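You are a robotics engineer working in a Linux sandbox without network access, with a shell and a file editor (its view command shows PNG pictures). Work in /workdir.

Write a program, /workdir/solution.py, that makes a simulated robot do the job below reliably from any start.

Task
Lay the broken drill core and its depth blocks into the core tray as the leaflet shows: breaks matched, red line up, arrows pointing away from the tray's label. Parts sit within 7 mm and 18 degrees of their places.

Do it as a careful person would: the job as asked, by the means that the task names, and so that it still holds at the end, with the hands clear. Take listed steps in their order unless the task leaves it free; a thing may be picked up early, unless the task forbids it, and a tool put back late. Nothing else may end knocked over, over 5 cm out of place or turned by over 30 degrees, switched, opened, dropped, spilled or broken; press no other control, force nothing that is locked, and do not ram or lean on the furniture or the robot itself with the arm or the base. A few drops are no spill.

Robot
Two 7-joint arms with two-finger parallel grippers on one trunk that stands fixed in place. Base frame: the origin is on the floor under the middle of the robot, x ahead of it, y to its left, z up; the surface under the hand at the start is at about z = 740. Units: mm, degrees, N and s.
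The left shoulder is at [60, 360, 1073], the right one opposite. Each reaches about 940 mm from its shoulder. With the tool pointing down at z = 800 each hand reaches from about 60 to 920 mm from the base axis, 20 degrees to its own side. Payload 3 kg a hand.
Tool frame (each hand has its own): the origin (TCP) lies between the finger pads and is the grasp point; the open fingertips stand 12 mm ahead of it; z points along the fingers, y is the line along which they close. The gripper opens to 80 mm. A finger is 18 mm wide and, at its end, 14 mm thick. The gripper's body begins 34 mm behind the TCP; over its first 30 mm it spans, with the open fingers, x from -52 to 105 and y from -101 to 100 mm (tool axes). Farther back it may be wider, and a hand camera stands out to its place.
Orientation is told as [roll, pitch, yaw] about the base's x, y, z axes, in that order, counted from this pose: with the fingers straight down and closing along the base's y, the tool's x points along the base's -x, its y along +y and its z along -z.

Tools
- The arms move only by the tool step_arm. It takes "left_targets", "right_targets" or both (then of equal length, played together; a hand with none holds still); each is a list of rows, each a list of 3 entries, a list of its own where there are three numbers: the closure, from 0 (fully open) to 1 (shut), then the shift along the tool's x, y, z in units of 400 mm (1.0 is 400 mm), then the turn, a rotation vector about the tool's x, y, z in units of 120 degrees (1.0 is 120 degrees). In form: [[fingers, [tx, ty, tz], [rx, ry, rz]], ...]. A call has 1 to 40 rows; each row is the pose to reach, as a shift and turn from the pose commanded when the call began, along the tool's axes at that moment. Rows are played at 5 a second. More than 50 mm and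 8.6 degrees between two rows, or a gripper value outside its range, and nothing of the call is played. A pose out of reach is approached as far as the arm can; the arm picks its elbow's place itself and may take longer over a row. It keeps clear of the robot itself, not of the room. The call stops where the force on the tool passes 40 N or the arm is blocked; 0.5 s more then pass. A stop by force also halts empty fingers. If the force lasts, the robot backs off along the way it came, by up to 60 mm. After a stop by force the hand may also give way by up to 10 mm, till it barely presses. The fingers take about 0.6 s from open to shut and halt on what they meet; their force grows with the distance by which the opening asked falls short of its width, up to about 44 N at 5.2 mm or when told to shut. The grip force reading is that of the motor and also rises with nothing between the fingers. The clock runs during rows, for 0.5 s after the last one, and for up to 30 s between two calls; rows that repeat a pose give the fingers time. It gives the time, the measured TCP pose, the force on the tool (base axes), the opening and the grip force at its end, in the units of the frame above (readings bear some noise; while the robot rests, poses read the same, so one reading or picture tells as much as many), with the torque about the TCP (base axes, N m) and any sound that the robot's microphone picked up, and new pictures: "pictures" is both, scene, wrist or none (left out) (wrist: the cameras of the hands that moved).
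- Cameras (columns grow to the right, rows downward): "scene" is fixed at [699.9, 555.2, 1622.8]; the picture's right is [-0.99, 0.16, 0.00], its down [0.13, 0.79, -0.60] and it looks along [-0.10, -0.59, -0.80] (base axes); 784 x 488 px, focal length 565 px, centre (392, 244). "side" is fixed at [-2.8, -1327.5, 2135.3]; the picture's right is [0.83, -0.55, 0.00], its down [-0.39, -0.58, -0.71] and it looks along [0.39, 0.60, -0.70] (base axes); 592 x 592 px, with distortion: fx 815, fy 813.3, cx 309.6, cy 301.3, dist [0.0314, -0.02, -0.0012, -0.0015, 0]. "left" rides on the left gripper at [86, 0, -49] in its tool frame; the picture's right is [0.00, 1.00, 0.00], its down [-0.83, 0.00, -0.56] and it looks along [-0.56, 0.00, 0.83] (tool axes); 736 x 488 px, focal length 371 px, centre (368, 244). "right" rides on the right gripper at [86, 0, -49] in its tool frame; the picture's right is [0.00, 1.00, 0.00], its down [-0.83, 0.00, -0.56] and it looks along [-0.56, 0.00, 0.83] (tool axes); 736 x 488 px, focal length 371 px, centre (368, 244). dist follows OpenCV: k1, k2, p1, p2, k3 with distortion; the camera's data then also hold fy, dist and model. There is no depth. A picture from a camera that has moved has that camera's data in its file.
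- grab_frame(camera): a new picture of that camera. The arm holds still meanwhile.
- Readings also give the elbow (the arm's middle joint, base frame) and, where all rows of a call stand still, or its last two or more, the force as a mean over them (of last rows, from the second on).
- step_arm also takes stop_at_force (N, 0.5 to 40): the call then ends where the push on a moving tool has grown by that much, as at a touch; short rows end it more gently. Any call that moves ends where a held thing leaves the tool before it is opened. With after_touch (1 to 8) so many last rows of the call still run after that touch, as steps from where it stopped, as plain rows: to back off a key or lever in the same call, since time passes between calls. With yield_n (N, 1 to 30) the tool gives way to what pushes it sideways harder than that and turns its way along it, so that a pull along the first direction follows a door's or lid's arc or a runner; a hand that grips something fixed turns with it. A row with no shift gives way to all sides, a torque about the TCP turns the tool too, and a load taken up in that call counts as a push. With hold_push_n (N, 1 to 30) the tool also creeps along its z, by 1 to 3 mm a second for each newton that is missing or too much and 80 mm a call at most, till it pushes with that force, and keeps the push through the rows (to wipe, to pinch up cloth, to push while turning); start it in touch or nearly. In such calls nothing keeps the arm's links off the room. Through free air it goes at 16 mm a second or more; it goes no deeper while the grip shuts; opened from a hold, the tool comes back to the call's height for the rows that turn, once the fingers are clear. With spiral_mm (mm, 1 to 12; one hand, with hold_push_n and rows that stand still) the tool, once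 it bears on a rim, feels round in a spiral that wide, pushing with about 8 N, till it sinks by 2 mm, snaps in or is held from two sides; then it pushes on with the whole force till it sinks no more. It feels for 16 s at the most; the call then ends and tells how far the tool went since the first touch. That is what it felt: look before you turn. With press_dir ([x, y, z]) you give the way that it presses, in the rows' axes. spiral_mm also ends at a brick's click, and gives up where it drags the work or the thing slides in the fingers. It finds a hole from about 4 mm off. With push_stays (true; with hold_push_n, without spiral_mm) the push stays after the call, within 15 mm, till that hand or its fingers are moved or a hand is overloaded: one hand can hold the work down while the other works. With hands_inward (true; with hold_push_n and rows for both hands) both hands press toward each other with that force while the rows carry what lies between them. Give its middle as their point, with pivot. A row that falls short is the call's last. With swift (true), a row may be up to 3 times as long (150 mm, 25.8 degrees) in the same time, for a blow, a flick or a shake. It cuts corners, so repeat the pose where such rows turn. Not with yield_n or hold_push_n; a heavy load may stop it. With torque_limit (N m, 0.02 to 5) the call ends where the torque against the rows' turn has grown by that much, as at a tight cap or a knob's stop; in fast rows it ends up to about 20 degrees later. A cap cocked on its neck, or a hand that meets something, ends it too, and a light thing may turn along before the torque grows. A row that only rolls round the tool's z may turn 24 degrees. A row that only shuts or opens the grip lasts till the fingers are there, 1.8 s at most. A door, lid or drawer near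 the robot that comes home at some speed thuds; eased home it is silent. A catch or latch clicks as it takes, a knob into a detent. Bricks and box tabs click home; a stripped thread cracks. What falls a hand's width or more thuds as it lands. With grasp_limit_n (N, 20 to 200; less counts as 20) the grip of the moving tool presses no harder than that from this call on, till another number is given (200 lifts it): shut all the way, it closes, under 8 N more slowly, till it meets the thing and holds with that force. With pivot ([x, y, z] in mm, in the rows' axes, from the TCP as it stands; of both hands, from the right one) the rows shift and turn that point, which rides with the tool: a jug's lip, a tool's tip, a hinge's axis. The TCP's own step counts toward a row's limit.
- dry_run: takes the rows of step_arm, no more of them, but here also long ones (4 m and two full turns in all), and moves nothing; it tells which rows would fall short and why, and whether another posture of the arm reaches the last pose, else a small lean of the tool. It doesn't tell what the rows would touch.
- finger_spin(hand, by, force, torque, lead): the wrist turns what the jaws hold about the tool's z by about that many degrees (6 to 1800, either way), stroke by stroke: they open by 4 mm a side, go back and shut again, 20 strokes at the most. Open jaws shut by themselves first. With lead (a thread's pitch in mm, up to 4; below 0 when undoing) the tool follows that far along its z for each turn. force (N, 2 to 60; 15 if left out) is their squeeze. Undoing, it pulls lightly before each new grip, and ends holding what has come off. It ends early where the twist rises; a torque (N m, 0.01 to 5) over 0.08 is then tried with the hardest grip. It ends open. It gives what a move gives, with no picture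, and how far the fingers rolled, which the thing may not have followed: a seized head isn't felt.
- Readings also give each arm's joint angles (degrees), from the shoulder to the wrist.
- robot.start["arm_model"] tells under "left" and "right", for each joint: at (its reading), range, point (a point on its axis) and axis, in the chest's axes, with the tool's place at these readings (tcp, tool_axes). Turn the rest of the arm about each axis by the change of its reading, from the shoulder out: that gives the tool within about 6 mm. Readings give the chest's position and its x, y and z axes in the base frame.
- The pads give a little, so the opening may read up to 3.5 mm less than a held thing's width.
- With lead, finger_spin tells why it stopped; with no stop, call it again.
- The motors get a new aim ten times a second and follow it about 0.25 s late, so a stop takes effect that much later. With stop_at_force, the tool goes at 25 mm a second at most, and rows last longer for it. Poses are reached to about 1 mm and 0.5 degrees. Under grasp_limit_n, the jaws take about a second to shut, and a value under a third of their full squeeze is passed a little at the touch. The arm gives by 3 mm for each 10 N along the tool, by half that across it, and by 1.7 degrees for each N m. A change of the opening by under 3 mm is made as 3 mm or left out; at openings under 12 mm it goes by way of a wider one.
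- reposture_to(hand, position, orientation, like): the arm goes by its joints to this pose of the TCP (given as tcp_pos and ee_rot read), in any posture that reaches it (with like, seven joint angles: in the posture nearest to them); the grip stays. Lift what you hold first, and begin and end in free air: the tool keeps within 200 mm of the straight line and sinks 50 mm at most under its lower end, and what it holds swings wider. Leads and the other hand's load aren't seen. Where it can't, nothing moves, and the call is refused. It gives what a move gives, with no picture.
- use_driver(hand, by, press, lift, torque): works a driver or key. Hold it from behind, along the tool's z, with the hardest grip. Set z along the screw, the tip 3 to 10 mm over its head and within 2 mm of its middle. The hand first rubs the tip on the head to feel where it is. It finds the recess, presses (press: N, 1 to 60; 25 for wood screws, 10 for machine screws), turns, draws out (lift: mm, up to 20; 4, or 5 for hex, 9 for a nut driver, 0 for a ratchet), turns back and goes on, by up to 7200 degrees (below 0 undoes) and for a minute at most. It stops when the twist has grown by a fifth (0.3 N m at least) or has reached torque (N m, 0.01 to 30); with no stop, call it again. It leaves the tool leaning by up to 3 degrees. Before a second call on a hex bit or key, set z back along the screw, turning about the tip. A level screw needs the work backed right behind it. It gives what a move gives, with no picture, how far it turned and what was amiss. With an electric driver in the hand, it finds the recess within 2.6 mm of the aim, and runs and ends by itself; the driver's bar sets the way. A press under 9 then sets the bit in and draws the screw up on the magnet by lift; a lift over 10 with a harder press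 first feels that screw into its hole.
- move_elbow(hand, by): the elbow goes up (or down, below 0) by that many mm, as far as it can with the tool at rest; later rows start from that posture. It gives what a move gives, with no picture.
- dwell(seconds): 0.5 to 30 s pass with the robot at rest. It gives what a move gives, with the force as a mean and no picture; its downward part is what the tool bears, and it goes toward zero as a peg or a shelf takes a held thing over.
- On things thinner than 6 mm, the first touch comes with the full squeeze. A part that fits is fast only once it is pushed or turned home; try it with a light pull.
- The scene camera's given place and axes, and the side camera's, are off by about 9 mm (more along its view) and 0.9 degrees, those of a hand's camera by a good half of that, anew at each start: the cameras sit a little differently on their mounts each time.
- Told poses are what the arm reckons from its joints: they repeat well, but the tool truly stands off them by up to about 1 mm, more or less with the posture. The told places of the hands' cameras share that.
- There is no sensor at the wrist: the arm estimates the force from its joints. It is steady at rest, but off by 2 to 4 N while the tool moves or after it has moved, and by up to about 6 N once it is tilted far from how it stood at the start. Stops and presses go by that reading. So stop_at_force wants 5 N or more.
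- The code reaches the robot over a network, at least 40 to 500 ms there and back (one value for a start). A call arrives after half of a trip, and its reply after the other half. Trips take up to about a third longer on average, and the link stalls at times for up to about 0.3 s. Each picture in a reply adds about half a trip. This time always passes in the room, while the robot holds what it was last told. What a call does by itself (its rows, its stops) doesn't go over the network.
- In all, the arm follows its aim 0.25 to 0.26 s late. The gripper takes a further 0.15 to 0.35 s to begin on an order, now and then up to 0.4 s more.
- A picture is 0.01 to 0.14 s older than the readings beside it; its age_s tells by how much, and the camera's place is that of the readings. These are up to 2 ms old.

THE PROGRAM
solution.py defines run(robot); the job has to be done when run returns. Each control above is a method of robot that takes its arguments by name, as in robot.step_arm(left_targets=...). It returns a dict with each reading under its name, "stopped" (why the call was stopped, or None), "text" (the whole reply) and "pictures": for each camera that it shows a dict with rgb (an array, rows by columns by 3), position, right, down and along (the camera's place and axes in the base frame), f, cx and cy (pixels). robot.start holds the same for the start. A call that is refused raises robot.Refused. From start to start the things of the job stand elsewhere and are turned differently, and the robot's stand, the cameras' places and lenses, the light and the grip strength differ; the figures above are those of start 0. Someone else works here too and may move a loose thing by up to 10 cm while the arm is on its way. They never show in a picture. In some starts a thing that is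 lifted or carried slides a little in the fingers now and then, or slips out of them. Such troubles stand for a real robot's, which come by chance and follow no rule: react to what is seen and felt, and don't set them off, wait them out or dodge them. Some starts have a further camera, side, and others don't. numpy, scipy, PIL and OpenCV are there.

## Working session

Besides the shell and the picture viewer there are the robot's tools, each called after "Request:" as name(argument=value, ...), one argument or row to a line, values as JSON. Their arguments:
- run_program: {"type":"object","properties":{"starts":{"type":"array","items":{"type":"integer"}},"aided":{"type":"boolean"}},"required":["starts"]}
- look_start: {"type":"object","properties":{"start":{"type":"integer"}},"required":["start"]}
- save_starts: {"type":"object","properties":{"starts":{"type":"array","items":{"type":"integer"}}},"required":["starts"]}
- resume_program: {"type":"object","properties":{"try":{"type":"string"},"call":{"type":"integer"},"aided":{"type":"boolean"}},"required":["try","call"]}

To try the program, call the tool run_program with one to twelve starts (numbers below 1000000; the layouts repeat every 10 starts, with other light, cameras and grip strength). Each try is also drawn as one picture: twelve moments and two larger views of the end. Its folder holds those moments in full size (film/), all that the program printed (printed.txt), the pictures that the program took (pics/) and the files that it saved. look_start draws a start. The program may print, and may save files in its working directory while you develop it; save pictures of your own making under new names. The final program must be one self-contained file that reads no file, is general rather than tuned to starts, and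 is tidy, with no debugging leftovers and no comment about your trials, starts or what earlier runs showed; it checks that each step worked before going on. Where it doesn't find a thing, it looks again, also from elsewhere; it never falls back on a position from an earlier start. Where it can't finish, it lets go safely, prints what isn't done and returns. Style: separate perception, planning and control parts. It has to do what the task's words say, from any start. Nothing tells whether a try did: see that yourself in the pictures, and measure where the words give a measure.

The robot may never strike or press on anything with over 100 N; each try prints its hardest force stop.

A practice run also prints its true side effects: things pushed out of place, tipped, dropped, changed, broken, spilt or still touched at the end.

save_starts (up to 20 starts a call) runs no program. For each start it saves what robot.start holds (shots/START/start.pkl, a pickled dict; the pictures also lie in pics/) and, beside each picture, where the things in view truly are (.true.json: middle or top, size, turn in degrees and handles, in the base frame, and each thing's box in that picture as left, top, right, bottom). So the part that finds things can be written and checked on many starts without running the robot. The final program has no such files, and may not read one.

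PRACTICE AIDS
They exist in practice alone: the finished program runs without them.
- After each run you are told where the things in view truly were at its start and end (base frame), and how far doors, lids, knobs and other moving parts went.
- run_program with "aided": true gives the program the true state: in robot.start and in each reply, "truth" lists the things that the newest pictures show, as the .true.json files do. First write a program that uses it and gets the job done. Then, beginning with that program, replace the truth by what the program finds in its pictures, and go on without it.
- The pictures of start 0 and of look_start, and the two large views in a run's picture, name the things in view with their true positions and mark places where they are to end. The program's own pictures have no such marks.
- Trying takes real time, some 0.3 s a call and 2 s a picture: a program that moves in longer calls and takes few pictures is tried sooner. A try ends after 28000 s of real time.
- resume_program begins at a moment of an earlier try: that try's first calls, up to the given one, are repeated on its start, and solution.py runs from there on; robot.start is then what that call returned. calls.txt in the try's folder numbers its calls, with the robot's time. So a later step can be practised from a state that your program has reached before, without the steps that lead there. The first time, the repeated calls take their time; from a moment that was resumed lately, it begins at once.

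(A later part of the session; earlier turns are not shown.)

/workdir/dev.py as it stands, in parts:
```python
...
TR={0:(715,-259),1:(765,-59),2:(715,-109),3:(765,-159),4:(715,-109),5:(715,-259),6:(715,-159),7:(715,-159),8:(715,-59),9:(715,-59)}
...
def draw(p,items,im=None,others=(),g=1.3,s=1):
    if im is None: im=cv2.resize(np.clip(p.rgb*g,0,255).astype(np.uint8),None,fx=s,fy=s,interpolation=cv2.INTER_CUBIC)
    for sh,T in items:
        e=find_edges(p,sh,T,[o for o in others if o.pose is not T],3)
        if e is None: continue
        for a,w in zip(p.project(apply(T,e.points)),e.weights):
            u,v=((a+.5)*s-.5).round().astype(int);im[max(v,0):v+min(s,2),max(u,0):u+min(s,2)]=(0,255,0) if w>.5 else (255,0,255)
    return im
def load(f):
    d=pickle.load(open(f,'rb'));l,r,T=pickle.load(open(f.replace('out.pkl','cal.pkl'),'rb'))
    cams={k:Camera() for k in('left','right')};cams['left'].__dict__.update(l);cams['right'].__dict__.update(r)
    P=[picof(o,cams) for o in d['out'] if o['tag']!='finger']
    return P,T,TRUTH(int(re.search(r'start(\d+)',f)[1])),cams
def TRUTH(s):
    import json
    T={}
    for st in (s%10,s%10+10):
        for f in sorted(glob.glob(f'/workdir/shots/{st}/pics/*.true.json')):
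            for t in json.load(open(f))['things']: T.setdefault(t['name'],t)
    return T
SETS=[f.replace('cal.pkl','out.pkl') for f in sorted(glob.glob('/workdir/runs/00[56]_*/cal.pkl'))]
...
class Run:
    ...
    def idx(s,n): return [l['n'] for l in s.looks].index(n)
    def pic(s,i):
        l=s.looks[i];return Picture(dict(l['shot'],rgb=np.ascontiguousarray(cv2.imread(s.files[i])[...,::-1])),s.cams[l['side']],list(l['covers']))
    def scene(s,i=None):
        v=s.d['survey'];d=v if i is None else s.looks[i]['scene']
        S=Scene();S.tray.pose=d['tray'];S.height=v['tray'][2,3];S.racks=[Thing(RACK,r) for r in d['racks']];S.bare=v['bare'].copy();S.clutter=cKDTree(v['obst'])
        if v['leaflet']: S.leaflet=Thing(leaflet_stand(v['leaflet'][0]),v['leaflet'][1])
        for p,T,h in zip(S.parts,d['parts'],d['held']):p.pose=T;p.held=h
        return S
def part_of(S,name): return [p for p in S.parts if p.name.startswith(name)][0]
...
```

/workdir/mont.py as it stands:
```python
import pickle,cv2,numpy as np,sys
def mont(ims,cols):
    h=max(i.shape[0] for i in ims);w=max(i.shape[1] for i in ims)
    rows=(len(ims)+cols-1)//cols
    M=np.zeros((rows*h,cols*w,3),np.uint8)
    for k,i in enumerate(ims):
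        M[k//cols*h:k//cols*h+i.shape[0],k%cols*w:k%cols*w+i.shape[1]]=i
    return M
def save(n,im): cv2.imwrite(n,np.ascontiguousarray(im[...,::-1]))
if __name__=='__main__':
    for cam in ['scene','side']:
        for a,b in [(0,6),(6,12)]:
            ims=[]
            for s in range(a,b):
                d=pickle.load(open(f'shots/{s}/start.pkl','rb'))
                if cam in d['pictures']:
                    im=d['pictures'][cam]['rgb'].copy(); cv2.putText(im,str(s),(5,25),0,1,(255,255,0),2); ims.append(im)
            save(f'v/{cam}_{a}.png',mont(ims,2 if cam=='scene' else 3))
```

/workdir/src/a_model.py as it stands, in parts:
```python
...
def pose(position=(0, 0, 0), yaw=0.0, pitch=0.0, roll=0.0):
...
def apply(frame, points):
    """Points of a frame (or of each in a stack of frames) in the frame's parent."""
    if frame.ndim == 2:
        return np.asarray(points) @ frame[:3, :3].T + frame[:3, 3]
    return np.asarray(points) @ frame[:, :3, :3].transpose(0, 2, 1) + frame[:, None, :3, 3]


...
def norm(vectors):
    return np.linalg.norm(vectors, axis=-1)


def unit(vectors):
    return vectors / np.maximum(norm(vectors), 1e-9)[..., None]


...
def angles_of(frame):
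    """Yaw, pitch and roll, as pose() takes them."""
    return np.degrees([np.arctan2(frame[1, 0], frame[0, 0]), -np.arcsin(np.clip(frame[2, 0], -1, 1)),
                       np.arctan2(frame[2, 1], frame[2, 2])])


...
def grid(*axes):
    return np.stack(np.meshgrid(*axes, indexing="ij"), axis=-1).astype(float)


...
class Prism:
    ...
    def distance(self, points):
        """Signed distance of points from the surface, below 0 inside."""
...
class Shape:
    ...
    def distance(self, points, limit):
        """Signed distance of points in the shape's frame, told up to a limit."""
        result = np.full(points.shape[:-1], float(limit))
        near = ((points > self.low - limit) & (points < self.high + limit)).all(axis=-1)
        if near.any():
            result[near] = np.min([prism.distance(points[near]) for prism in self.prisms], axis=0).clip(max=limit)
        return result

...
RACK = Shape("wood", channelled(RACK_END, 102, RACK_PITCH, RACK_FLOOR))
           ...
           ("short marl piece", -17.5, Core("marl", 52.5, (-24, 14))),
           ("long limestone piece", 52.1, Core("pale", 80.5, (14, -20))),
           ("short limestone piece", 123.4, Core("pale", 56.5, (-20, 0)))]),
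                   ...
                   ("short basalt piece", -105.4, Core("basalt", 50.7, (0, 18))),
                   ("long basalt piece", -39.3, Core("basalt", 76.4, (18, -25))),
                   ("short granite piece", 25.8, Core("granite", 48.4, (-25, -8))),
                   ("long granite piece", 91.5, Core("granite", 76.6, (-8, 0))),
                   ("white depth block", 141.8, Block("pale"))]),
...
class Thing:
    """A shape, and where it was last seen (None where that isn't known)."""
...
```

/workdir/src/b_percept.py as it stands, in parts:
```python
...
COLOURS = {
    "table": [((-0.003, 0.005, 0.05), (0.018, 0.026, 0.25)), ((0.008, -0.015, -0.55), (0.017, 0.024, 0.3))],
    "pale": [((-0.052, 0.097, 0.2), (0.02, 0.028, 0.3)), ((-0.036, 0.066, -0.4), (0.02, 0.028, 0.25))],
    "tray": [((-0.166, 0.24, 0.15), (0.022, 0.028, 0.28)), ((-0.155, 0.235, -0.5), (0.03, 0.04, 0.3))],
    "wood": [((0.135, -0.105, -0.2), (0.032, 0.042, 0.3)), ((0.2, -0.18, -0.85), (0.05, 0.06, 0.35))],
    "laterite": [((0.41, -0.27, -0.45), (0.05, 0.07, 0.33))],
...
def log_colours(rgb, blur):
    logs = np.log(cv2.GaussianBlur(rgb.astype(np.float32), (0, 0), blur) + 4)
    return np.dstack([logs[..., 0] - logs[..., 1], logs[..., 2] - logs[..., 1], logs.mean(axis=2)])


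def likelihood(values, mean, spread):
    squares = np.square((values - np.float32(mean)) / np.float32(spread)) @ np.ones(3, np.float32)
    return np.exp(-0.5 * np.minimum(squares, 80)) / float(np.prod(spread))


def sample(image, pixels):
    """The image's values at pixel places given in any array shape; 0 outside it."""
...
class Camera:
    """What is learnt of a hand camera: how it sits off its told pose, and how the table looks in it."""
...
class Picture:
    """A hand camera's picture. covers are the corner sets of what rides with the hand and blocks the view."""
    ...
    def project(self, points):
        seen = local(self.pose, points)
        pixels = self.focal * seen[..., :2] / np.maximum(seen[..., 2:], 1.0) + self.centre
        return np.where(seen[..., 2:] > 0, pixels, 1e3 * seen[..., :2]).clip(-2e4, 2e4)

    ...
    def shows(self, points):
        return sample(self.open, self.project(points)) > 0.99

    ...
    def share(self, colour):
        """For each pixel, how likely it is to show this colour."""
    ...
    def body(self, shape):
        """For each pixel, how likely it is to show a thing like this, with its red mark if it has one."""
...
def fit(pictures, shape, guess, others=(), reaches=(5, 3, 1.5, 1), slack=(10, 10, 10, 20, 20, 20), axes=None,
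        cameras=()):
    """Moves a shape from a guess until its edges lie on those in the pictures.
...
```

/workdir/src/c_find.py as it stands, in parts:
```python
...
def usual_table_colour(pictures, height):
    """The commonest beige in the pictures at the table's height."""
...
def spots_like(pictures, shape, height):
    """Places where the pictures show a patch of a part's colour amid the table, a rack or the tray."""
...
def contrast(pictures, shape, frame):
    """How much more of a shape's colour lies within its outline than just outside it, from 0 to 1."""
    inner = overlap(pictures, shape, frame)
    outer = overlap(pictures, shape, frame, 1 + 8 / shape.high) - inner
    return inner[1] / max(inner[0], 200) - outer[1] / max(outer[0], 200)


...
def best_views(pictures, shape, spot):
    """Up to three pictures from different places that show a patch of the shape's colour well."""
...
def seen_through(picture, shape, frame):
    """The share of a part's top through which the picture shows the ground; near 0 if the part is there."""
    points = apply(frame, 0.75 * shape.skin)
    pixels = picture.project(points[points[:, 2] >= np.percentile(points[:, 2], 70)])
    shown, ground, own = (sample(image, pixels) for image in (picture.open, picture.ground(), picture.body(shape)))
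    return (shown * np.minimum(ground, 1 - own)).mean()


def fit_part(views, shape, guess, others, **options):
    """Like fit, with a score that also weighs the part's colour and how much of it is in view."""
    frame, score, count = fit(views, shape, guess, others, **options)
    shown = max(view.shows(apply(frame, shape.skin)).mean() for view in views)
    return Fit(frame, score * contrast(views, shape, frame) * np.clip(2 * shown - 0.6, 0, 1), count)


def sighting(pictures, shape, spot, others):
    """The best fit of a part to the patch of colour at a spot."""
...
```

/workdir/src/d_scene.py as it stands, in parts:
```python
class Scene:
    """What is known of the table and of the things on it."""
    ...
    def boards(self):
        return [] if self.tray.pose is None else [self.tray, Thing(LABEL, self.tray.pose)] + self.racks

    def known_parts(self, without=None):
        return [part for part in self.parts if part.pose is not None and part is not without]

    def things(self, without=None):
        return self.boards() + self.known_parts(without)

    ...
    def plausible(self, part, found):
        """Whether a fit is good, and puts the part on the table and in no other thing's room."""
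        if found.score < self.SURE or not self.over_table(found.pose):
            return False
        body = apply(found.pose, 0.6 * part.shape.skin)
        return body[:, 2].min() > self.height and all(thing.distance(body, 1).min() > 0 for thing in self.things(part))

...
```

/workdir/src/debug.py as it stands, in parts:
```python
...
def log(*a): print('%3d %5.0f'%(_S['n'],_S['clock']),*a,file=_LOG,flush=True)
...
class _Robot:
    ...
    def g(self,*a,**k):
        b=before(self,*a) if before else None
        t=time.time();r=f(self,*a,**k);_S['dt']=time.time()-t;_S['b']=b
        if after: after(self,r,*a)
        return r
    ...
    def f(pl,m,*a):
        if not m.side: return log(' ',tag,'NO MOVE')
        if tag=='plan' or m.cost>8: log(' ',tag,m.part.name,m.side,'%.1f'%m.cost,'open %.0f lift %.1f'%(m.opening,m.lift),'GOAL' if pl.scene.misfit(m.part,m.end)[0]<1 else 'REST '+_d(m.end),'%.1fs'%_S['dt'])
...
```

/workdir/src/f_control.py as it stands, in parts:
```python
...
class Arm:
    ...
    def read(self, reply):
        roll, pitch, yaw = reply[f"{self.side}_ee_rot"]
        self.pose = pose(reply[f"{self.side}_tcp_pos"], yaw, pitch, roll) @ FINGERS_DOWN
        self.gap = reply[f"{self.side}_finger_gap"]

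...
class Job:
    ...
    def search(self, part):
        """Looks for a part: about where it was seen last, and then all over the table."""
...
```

View /workdir/v/a.png

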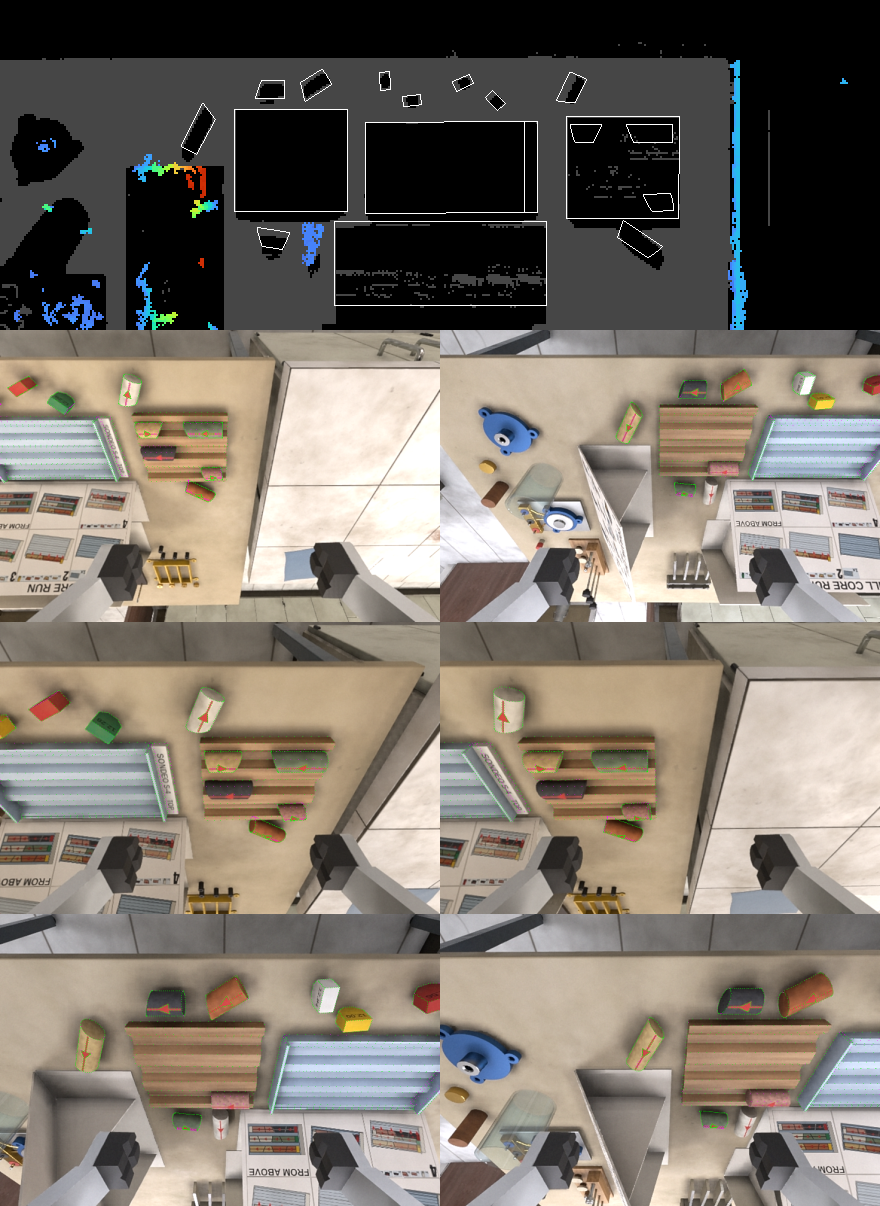

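```bash
cd /workdir; cat > t12.py <<'E'
from dev import *
R=Run('011');S=R.scene();print({k:c.table_colour for k,c in R.cams.items()})
P=[R.pic(i) for i in range(6,20)];tr=TRUTH(4);ims=[]
for n in('long limestone','long basalt','long granite'):
    p=part_of(S,n);t=tr[p.name];sh=p.shape;g=pose(t['centre'],t['yaw'])@pose(-(sh.low+sh.high)/2)
    sp=spots_like(P,sh,740);print(n,len(sp),[q for q in sp if norm(q-g[:3,3])<50])
    v=best_views(P,sh,g[:3,3]);f=fit_part(v,sh,g,S.boards());print([P.index(x) for x in v],f.score,contrast(v,sh,f.pose),np.array([seen_through(q,sh,f.pose) for q in P]))
    q=v[0];pix=q.project(apply(f.pose,sh.skin*.7));print('colour',np.median(sample(log_colours(q.rgb,1.),pix),axis=0)-q.camera.table_colour,COLOURS[sh.colour][0][0])
    ims+=[cv2.resize(q.rgb,(368,244)),cv2.resize(np.dstack([q.body(sh),q.share('table'),q.share('tray')])*255,(368,244)).astype(np.uint8)]
save('v/a.png',mont(ims,2))
E
python t12.py
```

```text
{'left': array([ 0.13, -0.2 ,  4.85], dtype=float32), 'right': array([ 0.09, -0.12,  4.88], dtype=float32)}
long limestone 24 [array([ 876., -380.,  760.])]
[8, 12, 13] 0.4245519321262452 0.5937986002411008 [0.   0.   0.   0.   0.02 0.   0.   0.01 0.   0.   0.   0.   0.   0.01]
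colour [-0.03  0.07 -0.35] (-0.052, 0.097, 0.2)
long basalt 17 [array([724., 184., 760.]), array([720., 232., 760.]), array([736., 140., 760.])]
[1, 5, 6] 0.3885150860848401 0.7087345156308298 [0. 0. 0. 0. 0. 0. 0. 0. 0. 0. 0. 0. 0. 0.]
colour [-0.03  0.15 -0.91] (-0.063, 0.178, -0.75)
long granite 11 [array([ 780., -356.,  760.])]
[8, 12, 11] 0.7505261541507218 0.8775878858462502 [0. 0. 0. 0. 0. 0. 0. 0. 0. 0. 0. 0. 0. 0.]
colour [ 0.22  0.06 -0.4 ] (0.2, 0.06, -0.2)
```

View /workdir/v/a.png

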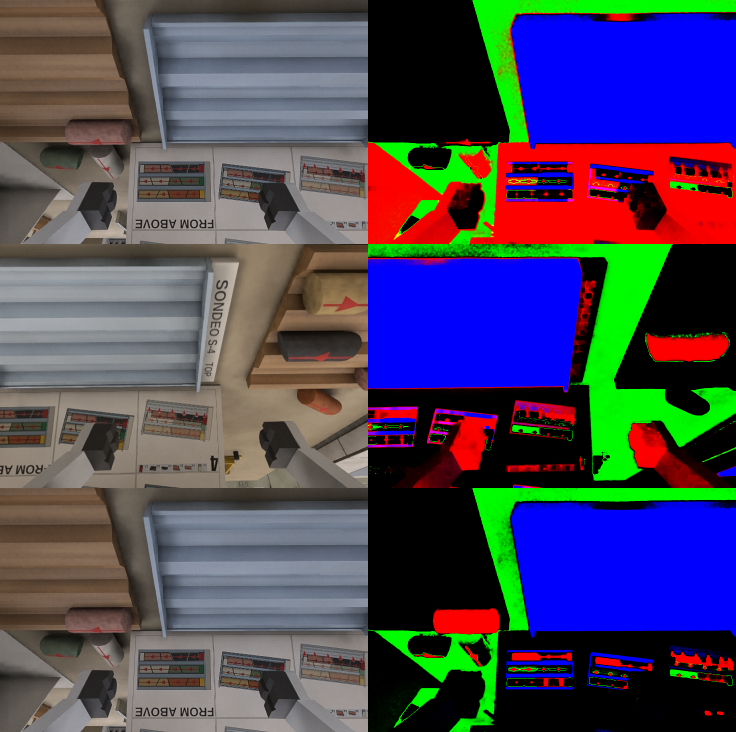

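```bash
cd /workdir; cat > t13.py <<'E'
from dev import *
R=Run('011');S=R.scene()
P=[R.pic(i) for i in range(6,20)];tr=TRUTH(4);ims=[]
for n in('long limestone','long basalt','long granite'):
    p=part_of(S,n);t=tr[p.name];sh=p.shape;g=pose(t['centre'],t['yaw'])@pose(-(sh.low+sh.high)/2)
    for q in spots_like(P,sh,740):
        if norm(q-g[:3,3])<25:
            f=sighting(P,sh,q,S.boards());print(n,q,f.score,f.pose is not None and (f.pose[:3,3]-g[:3,3],angles_of(f.pose),S.plausible(p,f)))
    for i,v in enumerate(P):
        if v.shows(apply(g,sh.skin)).all():
            f=fit([v],sh,g,S.things(p));print('   view',i,'dist %.0f elev %.2f score %.2f contrast %.2f'%(norm(v.eye-g[:3,3]),unit(v.eye-g[:3,3])[2],f.score,contrast([v],sh,f.pose)),f.pose[:3,3]-g[:3,3])
E
python t13.py
```

```text
long limestone [ 876. -380.  760.] 0.22976902736192423 (array([22.98,  1.24,  0.29]), array([ 2.06,  0.09, -0.27]), False)
   view 12 dist 546 elev 0.56 score 0.81 contrast 0.63 [-2.13  0.5   1.32]
   view 13 dist 581 elev 0.52 score 0.63 contrast 0.56 [0.57 1.43 0.05]
long basalt [724. 184. 760.] 0.30161135905850495 (array([ 6.66, -0.57, -3.11]), array([-89.66,   0.16,  11.22]), False)
   view 0 dist 322 elev 0.59 score 0.80 contrast 0.84 [-1.85 -2.43  1.88]
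   view 1 dist 279 elev 0.59 score 0.73 contrast 0.75 [ 0.24  0.69 -0.94]
   view 4 dist 486 elev 0.61 score 0.61 contrast 0.69 [-0.63  0.17 -1.08]
   view 5 dist 427 elev 0.70 score 0.74 contrast 0.67 [-1.96  0.32 -1.18]
   view 6 dist 463 elev 0.64 score 0.66 contrast 0.67 [-1.19 -0.29 -1.52]
   view 11 dist 551 elev 0.54 score 0.60 contrast 0.77 [ 2.74  3.37 -2.7 ]
long granite [ 780. -356.  760.] 0.627864094074467 (array([ 8.24, -4.32, -4.67]), array([-90.38,  -0.64,   3.29]), False)
   view 4 dist 558 elev 0.53 score 0.88 contrast 0.85 [-1.3   0.92  2.  ]
   view 8 dist 290 elev 0.56 score 0.83 contrast 0.88 [-0.34  0.13  0.89]
   view 11 dist 502 elev 0.59 score 0.87 contrast 0.87 [-0.24  0.29  0.66]
   view 12 dist 465 elev 0.64 score 0.93 contrast 0.81 [-0.14 -0.69 -0.11]
   view 13 dist 513 elev 0.57 score 0.89 contrast 0.83 [ 0.22  0.37 -0.65]
```

```bash
cd /workdir; grep -A22 INSPECT runs/011_start4/log.txt | grep -v "taken\|stops so" | head -22 | cut -c1-150; grep "tray False" runs/011_start4/log.txt | awk '{printf $1" "}'; cat > t12.py <<'E'
from dev import *
R=Run('011');log=open(R.dir+'/log.txt').read()
n0=int(re.search(r'(\d+) +\d+ INSPECT',log)[1]);i0=[i for i,l in enumerate(R.looks) if l['n']>n0][0]
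ims=[]
for i in (i0,i0+1,R.idx(453),R.idx(214)):
    p=R.pic(i);S=R.scene(i);ims.append(draw(p,[(t.shape,t.pose) for t in S.known_parts()],others=S.things(),g=1.1))
save('v/a.png',mont(ims,2))
E
python t12.py
```

```text
784  1898 INSPECT
787  1907    tray True [ 715.7 -109.9  740. ][-90.   0.   0.]
787  1907    measure yellow depth block None  scores [3.4 4.1]
787  1907    measure short laterite piece PLACE [ 0.7 -0.2 -0.1][ 0.1 -0.   0.2] ERR [ 0.4  0.2 -0. ] 0 scores [5.8 5.9 4.9]
787  1907    measure long laterite piece PLACE [-0.6  0.5 -0. ][ 0.1 -0.  -0.6] ERR [ 1.2  0.2 -0. ] 0 scores [4.6 5.1 4.6]
787  1907    measure green depth block PLACE [-3.   5.4 -5.4][-1.3  5.7  5. ] ERR [ 6.   3.6 -5.4] -1 scores [7.]
787  1907    measure long marl piece PLACE [ 0.8 -0.1 -0. ][-0.3  0.  -1.1] ERR [0.4 0.  0. ] -0 scores [8.1 8.1]
787  1907    measure short marl piece PLACE [ 0.5 -0.8 -0. ][ 0.1  0.  -0.3] ERR [ 0.8 -0.1 -0. ] 0 scores [7.5 7.5]
787  1907    measure red depth block PLACE [-1.5 -0.4 -0. ][-0.  -0.  -0.1] ERR [ 1.1  0.1 -0. ] 0 scores [7.1]
787  1907    measure short basalt piece PLACE [-0.7 -0.9  0. ][-0.2 -0.  -0.4] ERR [0.7 0.2 0. ] -0 scores [4.7 4.7 3.5]
787  1907    measure long basalt piece PLACE [0.6 0.4 0. ][-0.  -0.  -1.2] ERR [0.1 0.5 0. ] 0 scores [7. 7.]
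787  1907    LOST yellow depth block None 
789  1912    tray True [ 715.4 -109.8  740. ][-89.9   0.    0. ]
789  1912    measure short sandstone piece PLACE [-2.4  0.4 -0. ][ 0.5 -0.  -1.7] ERR [-0.1 -0.1 -0. ] 1 scores [5.3 5.9 2.7]
789  1912    measure long sandstone piece PLACE [ 1.2 -0.3 -0. ][-0.4 -0.   0.2] ERR [ 0.3  0.1 -0. ] -0 scores [5.1 5.2 3.2]
789  1912    measure short limestone piece PLACE [-0.  -0.1  0. ][ 0.4 -0.  -0.2] ERR [ 0.4  0.1 -0. ] 0 scores [7.5 7.5]
789  1912    measure short granite piece PLACE [0.2 0.1 0. ][ 0.1  0.  -0.2] ERR [0.5 0.1 0. ] 0 scores [7.8 7.8]
789  1912    measure long granite piece PLACE [ 0.  -0.8  0.1][ 0.7  0.  -0.9] ERR [ 0.6 -0.1  0. ] 1 scores [7.9 7.9]
--
1112  2635 INSPECT
1114  2639    tray True [ 715.5 -110.1  740. ][-89.9   0.    0. ]
1114  2639    measure yellow depth block PLACE [-1.6  0.3 -0.1][-5.1  0.   0. ] ERR [ 0.9 -1.1 -0. ] -5 scores [3.6 4.5]
214 262 
```

View /workdir/v/a.png

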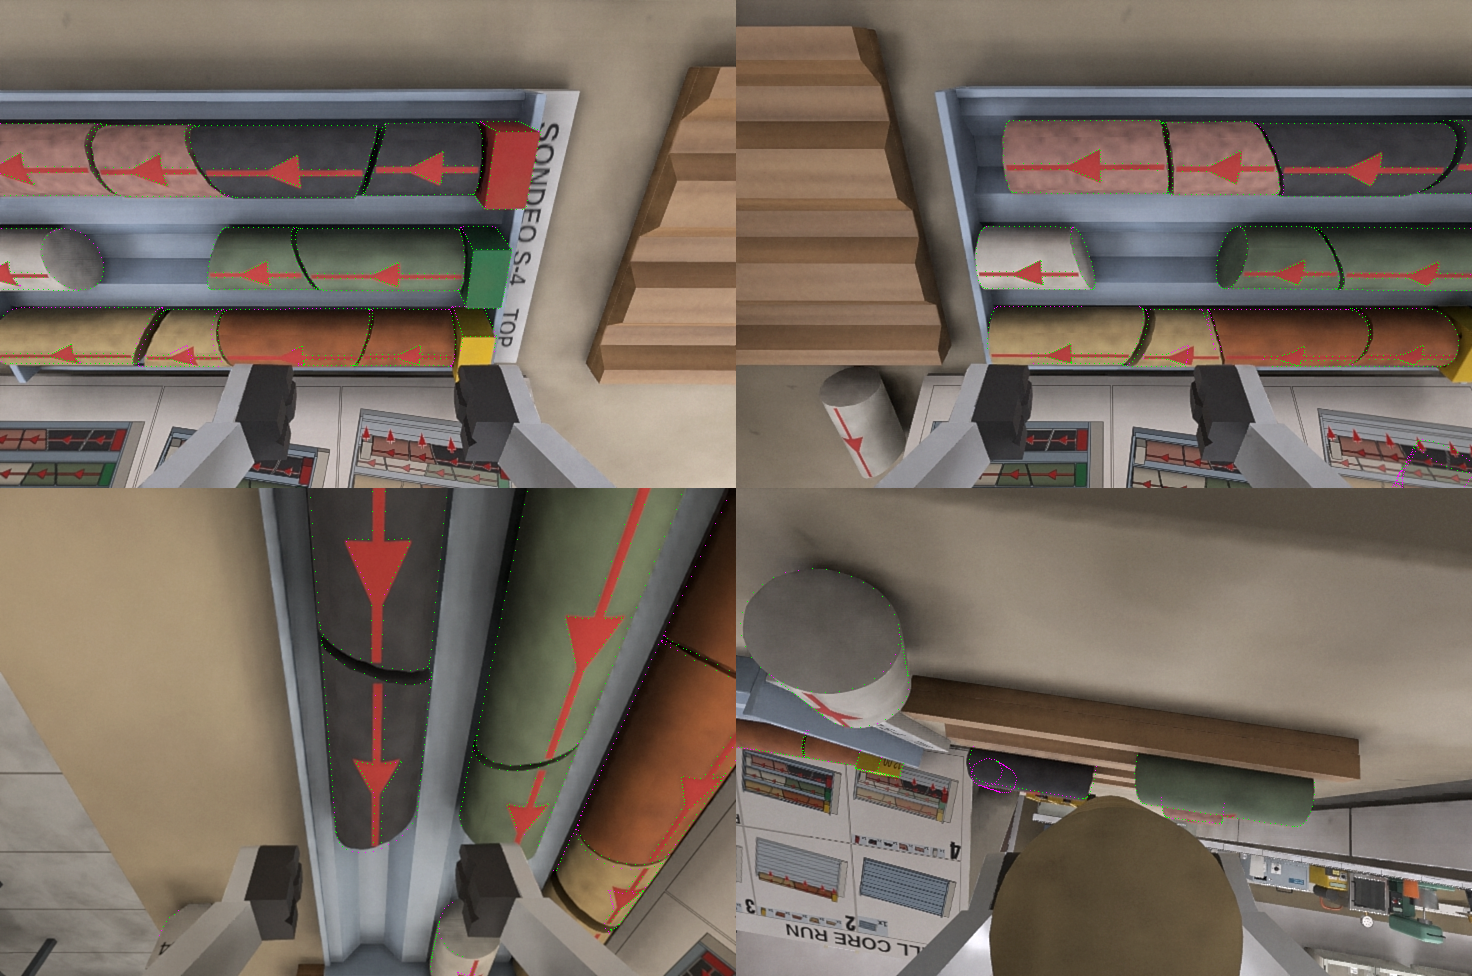

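```bash
cd /workdir; ls runs | head -12; cat > t12.py <<'E'
from dev import *
import json
# rectify the leaflet from every picture of layout 0/2/4 that has camera data, keep the sharpest of the FROM ABOVE panel
c=[]
for f in glob.glob('runs/00[1-4]_*/pics/*_[lr]*.json'):
    if 'true' in f: continue
    j=json.load(open(f));s=int(re.search(r'start(\d+)',f)[1])%10
    F=pose((TR[s][0]+155,TR[s][1]-.5,820),-90,0,60)
    p=Picture(dict(j,rgb=np.zeros((488,736,3),np.uint8)),Camera(),[]);q=apply(F,[(90,-50,0),(210,-50,0),(90,30,0),(210,30,0)]);px=p.project(q)
    if p.shows(q).all() and px[:,1].max()<400: c.append((cv2.contourArea(cv2.convexHull(px.astype(np.float32))),f,F))
c.sort(key=lambda t:-t[0]);print([(round(a),f) for a,f,_ in c[:3]])
_,f,F=c[0];j=json.load(open(f));p=Picture(dict(j,rgb=cv2.imread(f[:-4]+'png')[...,::-1].copy()),Camera(),[])
G=apply(F,grid(np.arange(80,222,.125),np.arange(35,-65,-.125),[0])[:,:,0]).transpose(1,0,2)
px=p.project(G).astype(np.float32);im=cv2.remap(p.rgb,px,None,cv2.INTER_CUBIC);np.save('v/leaf.npy',im);save('v/a.png',np.clip(im*1.4,0,255).astype(np.uint8))
E
python t12.py
```

```text
002_start0
003_start9
004_start2
004_start4
005_start1
005_start3
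005_start5
006_start20
006_start22
006_start24
006_start26
006_start27
[(32949, 'runs/002_start0/pics/004_right.json'), (31041, 'runs/002_start0/pics/012_right.json'), (20331, 'runs/002_start0/pics/003_right.json')]
```

View /workdir/v/a.png

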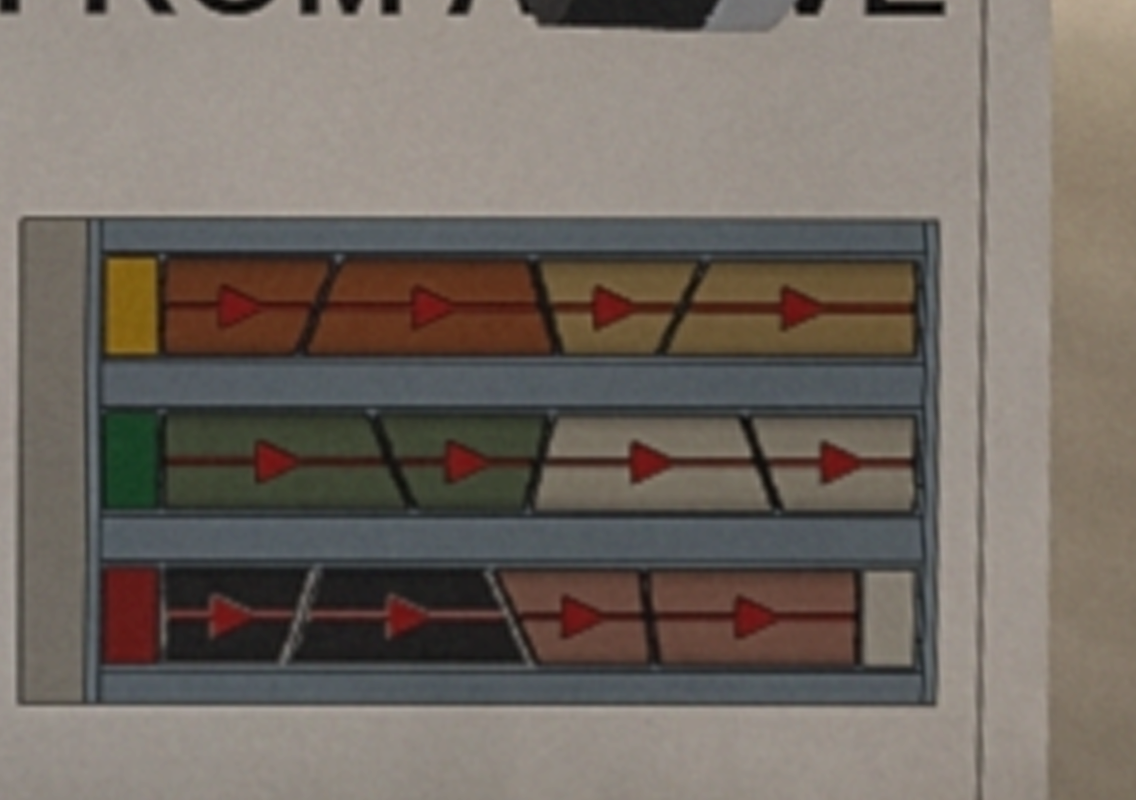

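```bash
cd /workdir; cat > colstat2.py <<'E'
from dev import *
def surf(sh):
    if isinstance(sh,Core):
        a=np.radians(np.arange(0,360,15));P=[];N=[]
        for x in np.linspace(-sh.length/2+10,sh.length/2-10,4):
            for t in a:
                if abs(t-np.pi/2)>.6: P.append((x,18*np.cos(t),18*np.sin(t)));N.append((0,np.cos(t),np.sin(t)))
        pr=sh.prisms[0]
        for e,s,f in zip(pr.ends,pr.slopes,pr.faces):
            for y in(-9,0,9):
                for z in(-10,0,10): P.append((e+s*y,y,z));N.append(f)
    else:
        P=[(x,y,20) for x in(-5,5) for y in(-12,0,12)]+[(x,s*18.3,z) for s in(1,-1) for x in(-5,5) for z in(-4,5,15)]+[(s*9.8,y,z) for s in(1,-1) for y in(-7,0,7) for z in(-12,-4)]
        N=[Z]*6+[Y]*6+[-Y]*6+[X]*6+[-X]*6
    return np.array(P,float),np.array(N,float)
def gather(p,S,D):
    L=log_colours(p.rgb,1.)-np.float32(p.camera.table_colour)
    for q in S.known_parts():
        if q.pose[0,3]>930 and 'limestone' in q.name: continue
        P,N=surf(q.shape);W=apply(q.pose,P);v=unit(p.eye-W);ok=((N@q.pose[:3,:3].T*v).sum(1)>.55)&p.shows(W)&(norm(p.eye-W)<450)
        rays=W[:,None]+v[:,None]*np.arange(3,150,3)[:,None]
        for o in S.things(q): ok&=o.distance(rays,3).min(1)>2
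        D.setdefault(q.shape.colour,[]).append(sample(L,p.project(W[ok])))
if __name__=='__main__':
    D={}
    for f in SETS:
        P,T,tr,cams=load(f);k=int(re.search(r'start(\d+)',f)[1])%10;d=pickle.load(open(f'v/scene{k}.pkl','rb'));S=Scene();S.tray.pose=d['tray'];S.racks=[Thing(RACK,r) for r in d['racks']]
        for c in cams.values(): c.table_colour=usual_table_colour([p for p in P[:10] if p.camera is c],740)
        for p,T in zip(S.parts,d['parts']):p.pose=T
        for p in P: gather(p,S,D)
    for r in sys.argv[1:]:
        R=Run(r)
        for i in range(20,min(len(R.looks),125),2):
            if not any(R.looks[i]['scene']['held']): gather(R.pic(i),R.scene(i),D)
    D={k:np.concatenate(v) for k,v in D.items()};pickle.dump(D,open('v/cols.pkl','wb'))
E
python colstat2.py 011; cat > colstat3.py <<'E'
from dev import *
D=pickle.load(open('v/cols.pkl','rb'))
for k,v in D.items():
    odds={n:sum(likelihood(v,*e) for e in es) for n,es in COLOURS.items()};odds['none']=np.full(len(v),.3);tot=sum(odds.values());bad=odds[k]/tot<.5
    print('%-9s'%k,len(v),{n:round(float((o/tot).mean()),2) for n,o in odds.items() if (o/tot).mean()>.01},'good',np.median(v[~bad],0),'bad',np.percentile(v[bad],[16,50,84],axis=0).T.round(2).tolist() if bad.any() else '')
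E
python colstat3.py
```

```text
yellow    507 {'yellow': 1.0} good [ 0.12 -1.04 -0.1 ] bad 
laterite  954 {'wood': 0.03, 'laterite': 0.97} good [ 0.41 -0.27 -0.57] bad [[0.31, 0.32, 0.34], [-0.28, -0.21, -0.14], [-1.57, -1.45, -1.34]]
sandstone 1191 {'wood': 0.08, 'sandstone': 0.91} good [ 0.08 -0.19 -0.14] bad [[0.1, 0.12, 0.13], [-0.24, -0.22, -0.19], [-0.99, -0.76, -0.51]]
green     455 {'green': 0.99, 'none': 0.01} good [-0.68 -0.24 -0.46] bad [[-0.94, -0.79, -0.64], [-0.34, -0.26, -0.19], [-1.71, -1.57, -1.44]]
marl      1013 {'marl': 0.99} good [-0.17 -0.05 -0.48] bad [[-0.07, -0.05, -0.05], [0.07, 0.11, 0.11], [-0.0, 0.37, 0.44]]
pale      1355 {'table': 0.05, 'pale': 0.95} good [-0.05  0.08  0.15] bad [[-0.02, -0.0, 0.0], [0.0, 0.02, 0.05], [-0.69, -0.53, -0.2]]
red       429 {'red': 1.0} good [ 0.85  0.03 -0.44] bad 
basalt    1276 {'basalt': 0.98} good [-0.06  0.17 -0.79] bad [[0.0, 0.01, 0.03], [0.08, 0.1, 0.13], [-1.79, -1.68, -1.61]]
granite   802 {'wood': 0.01, 'granite': 0.98} good [ 0.2   0.06 -0.26] bad [[0.24, 0.27, 0.3], [-0.05, -0.03, 0.0], [-1.53, -1.41, -1.03]]
```

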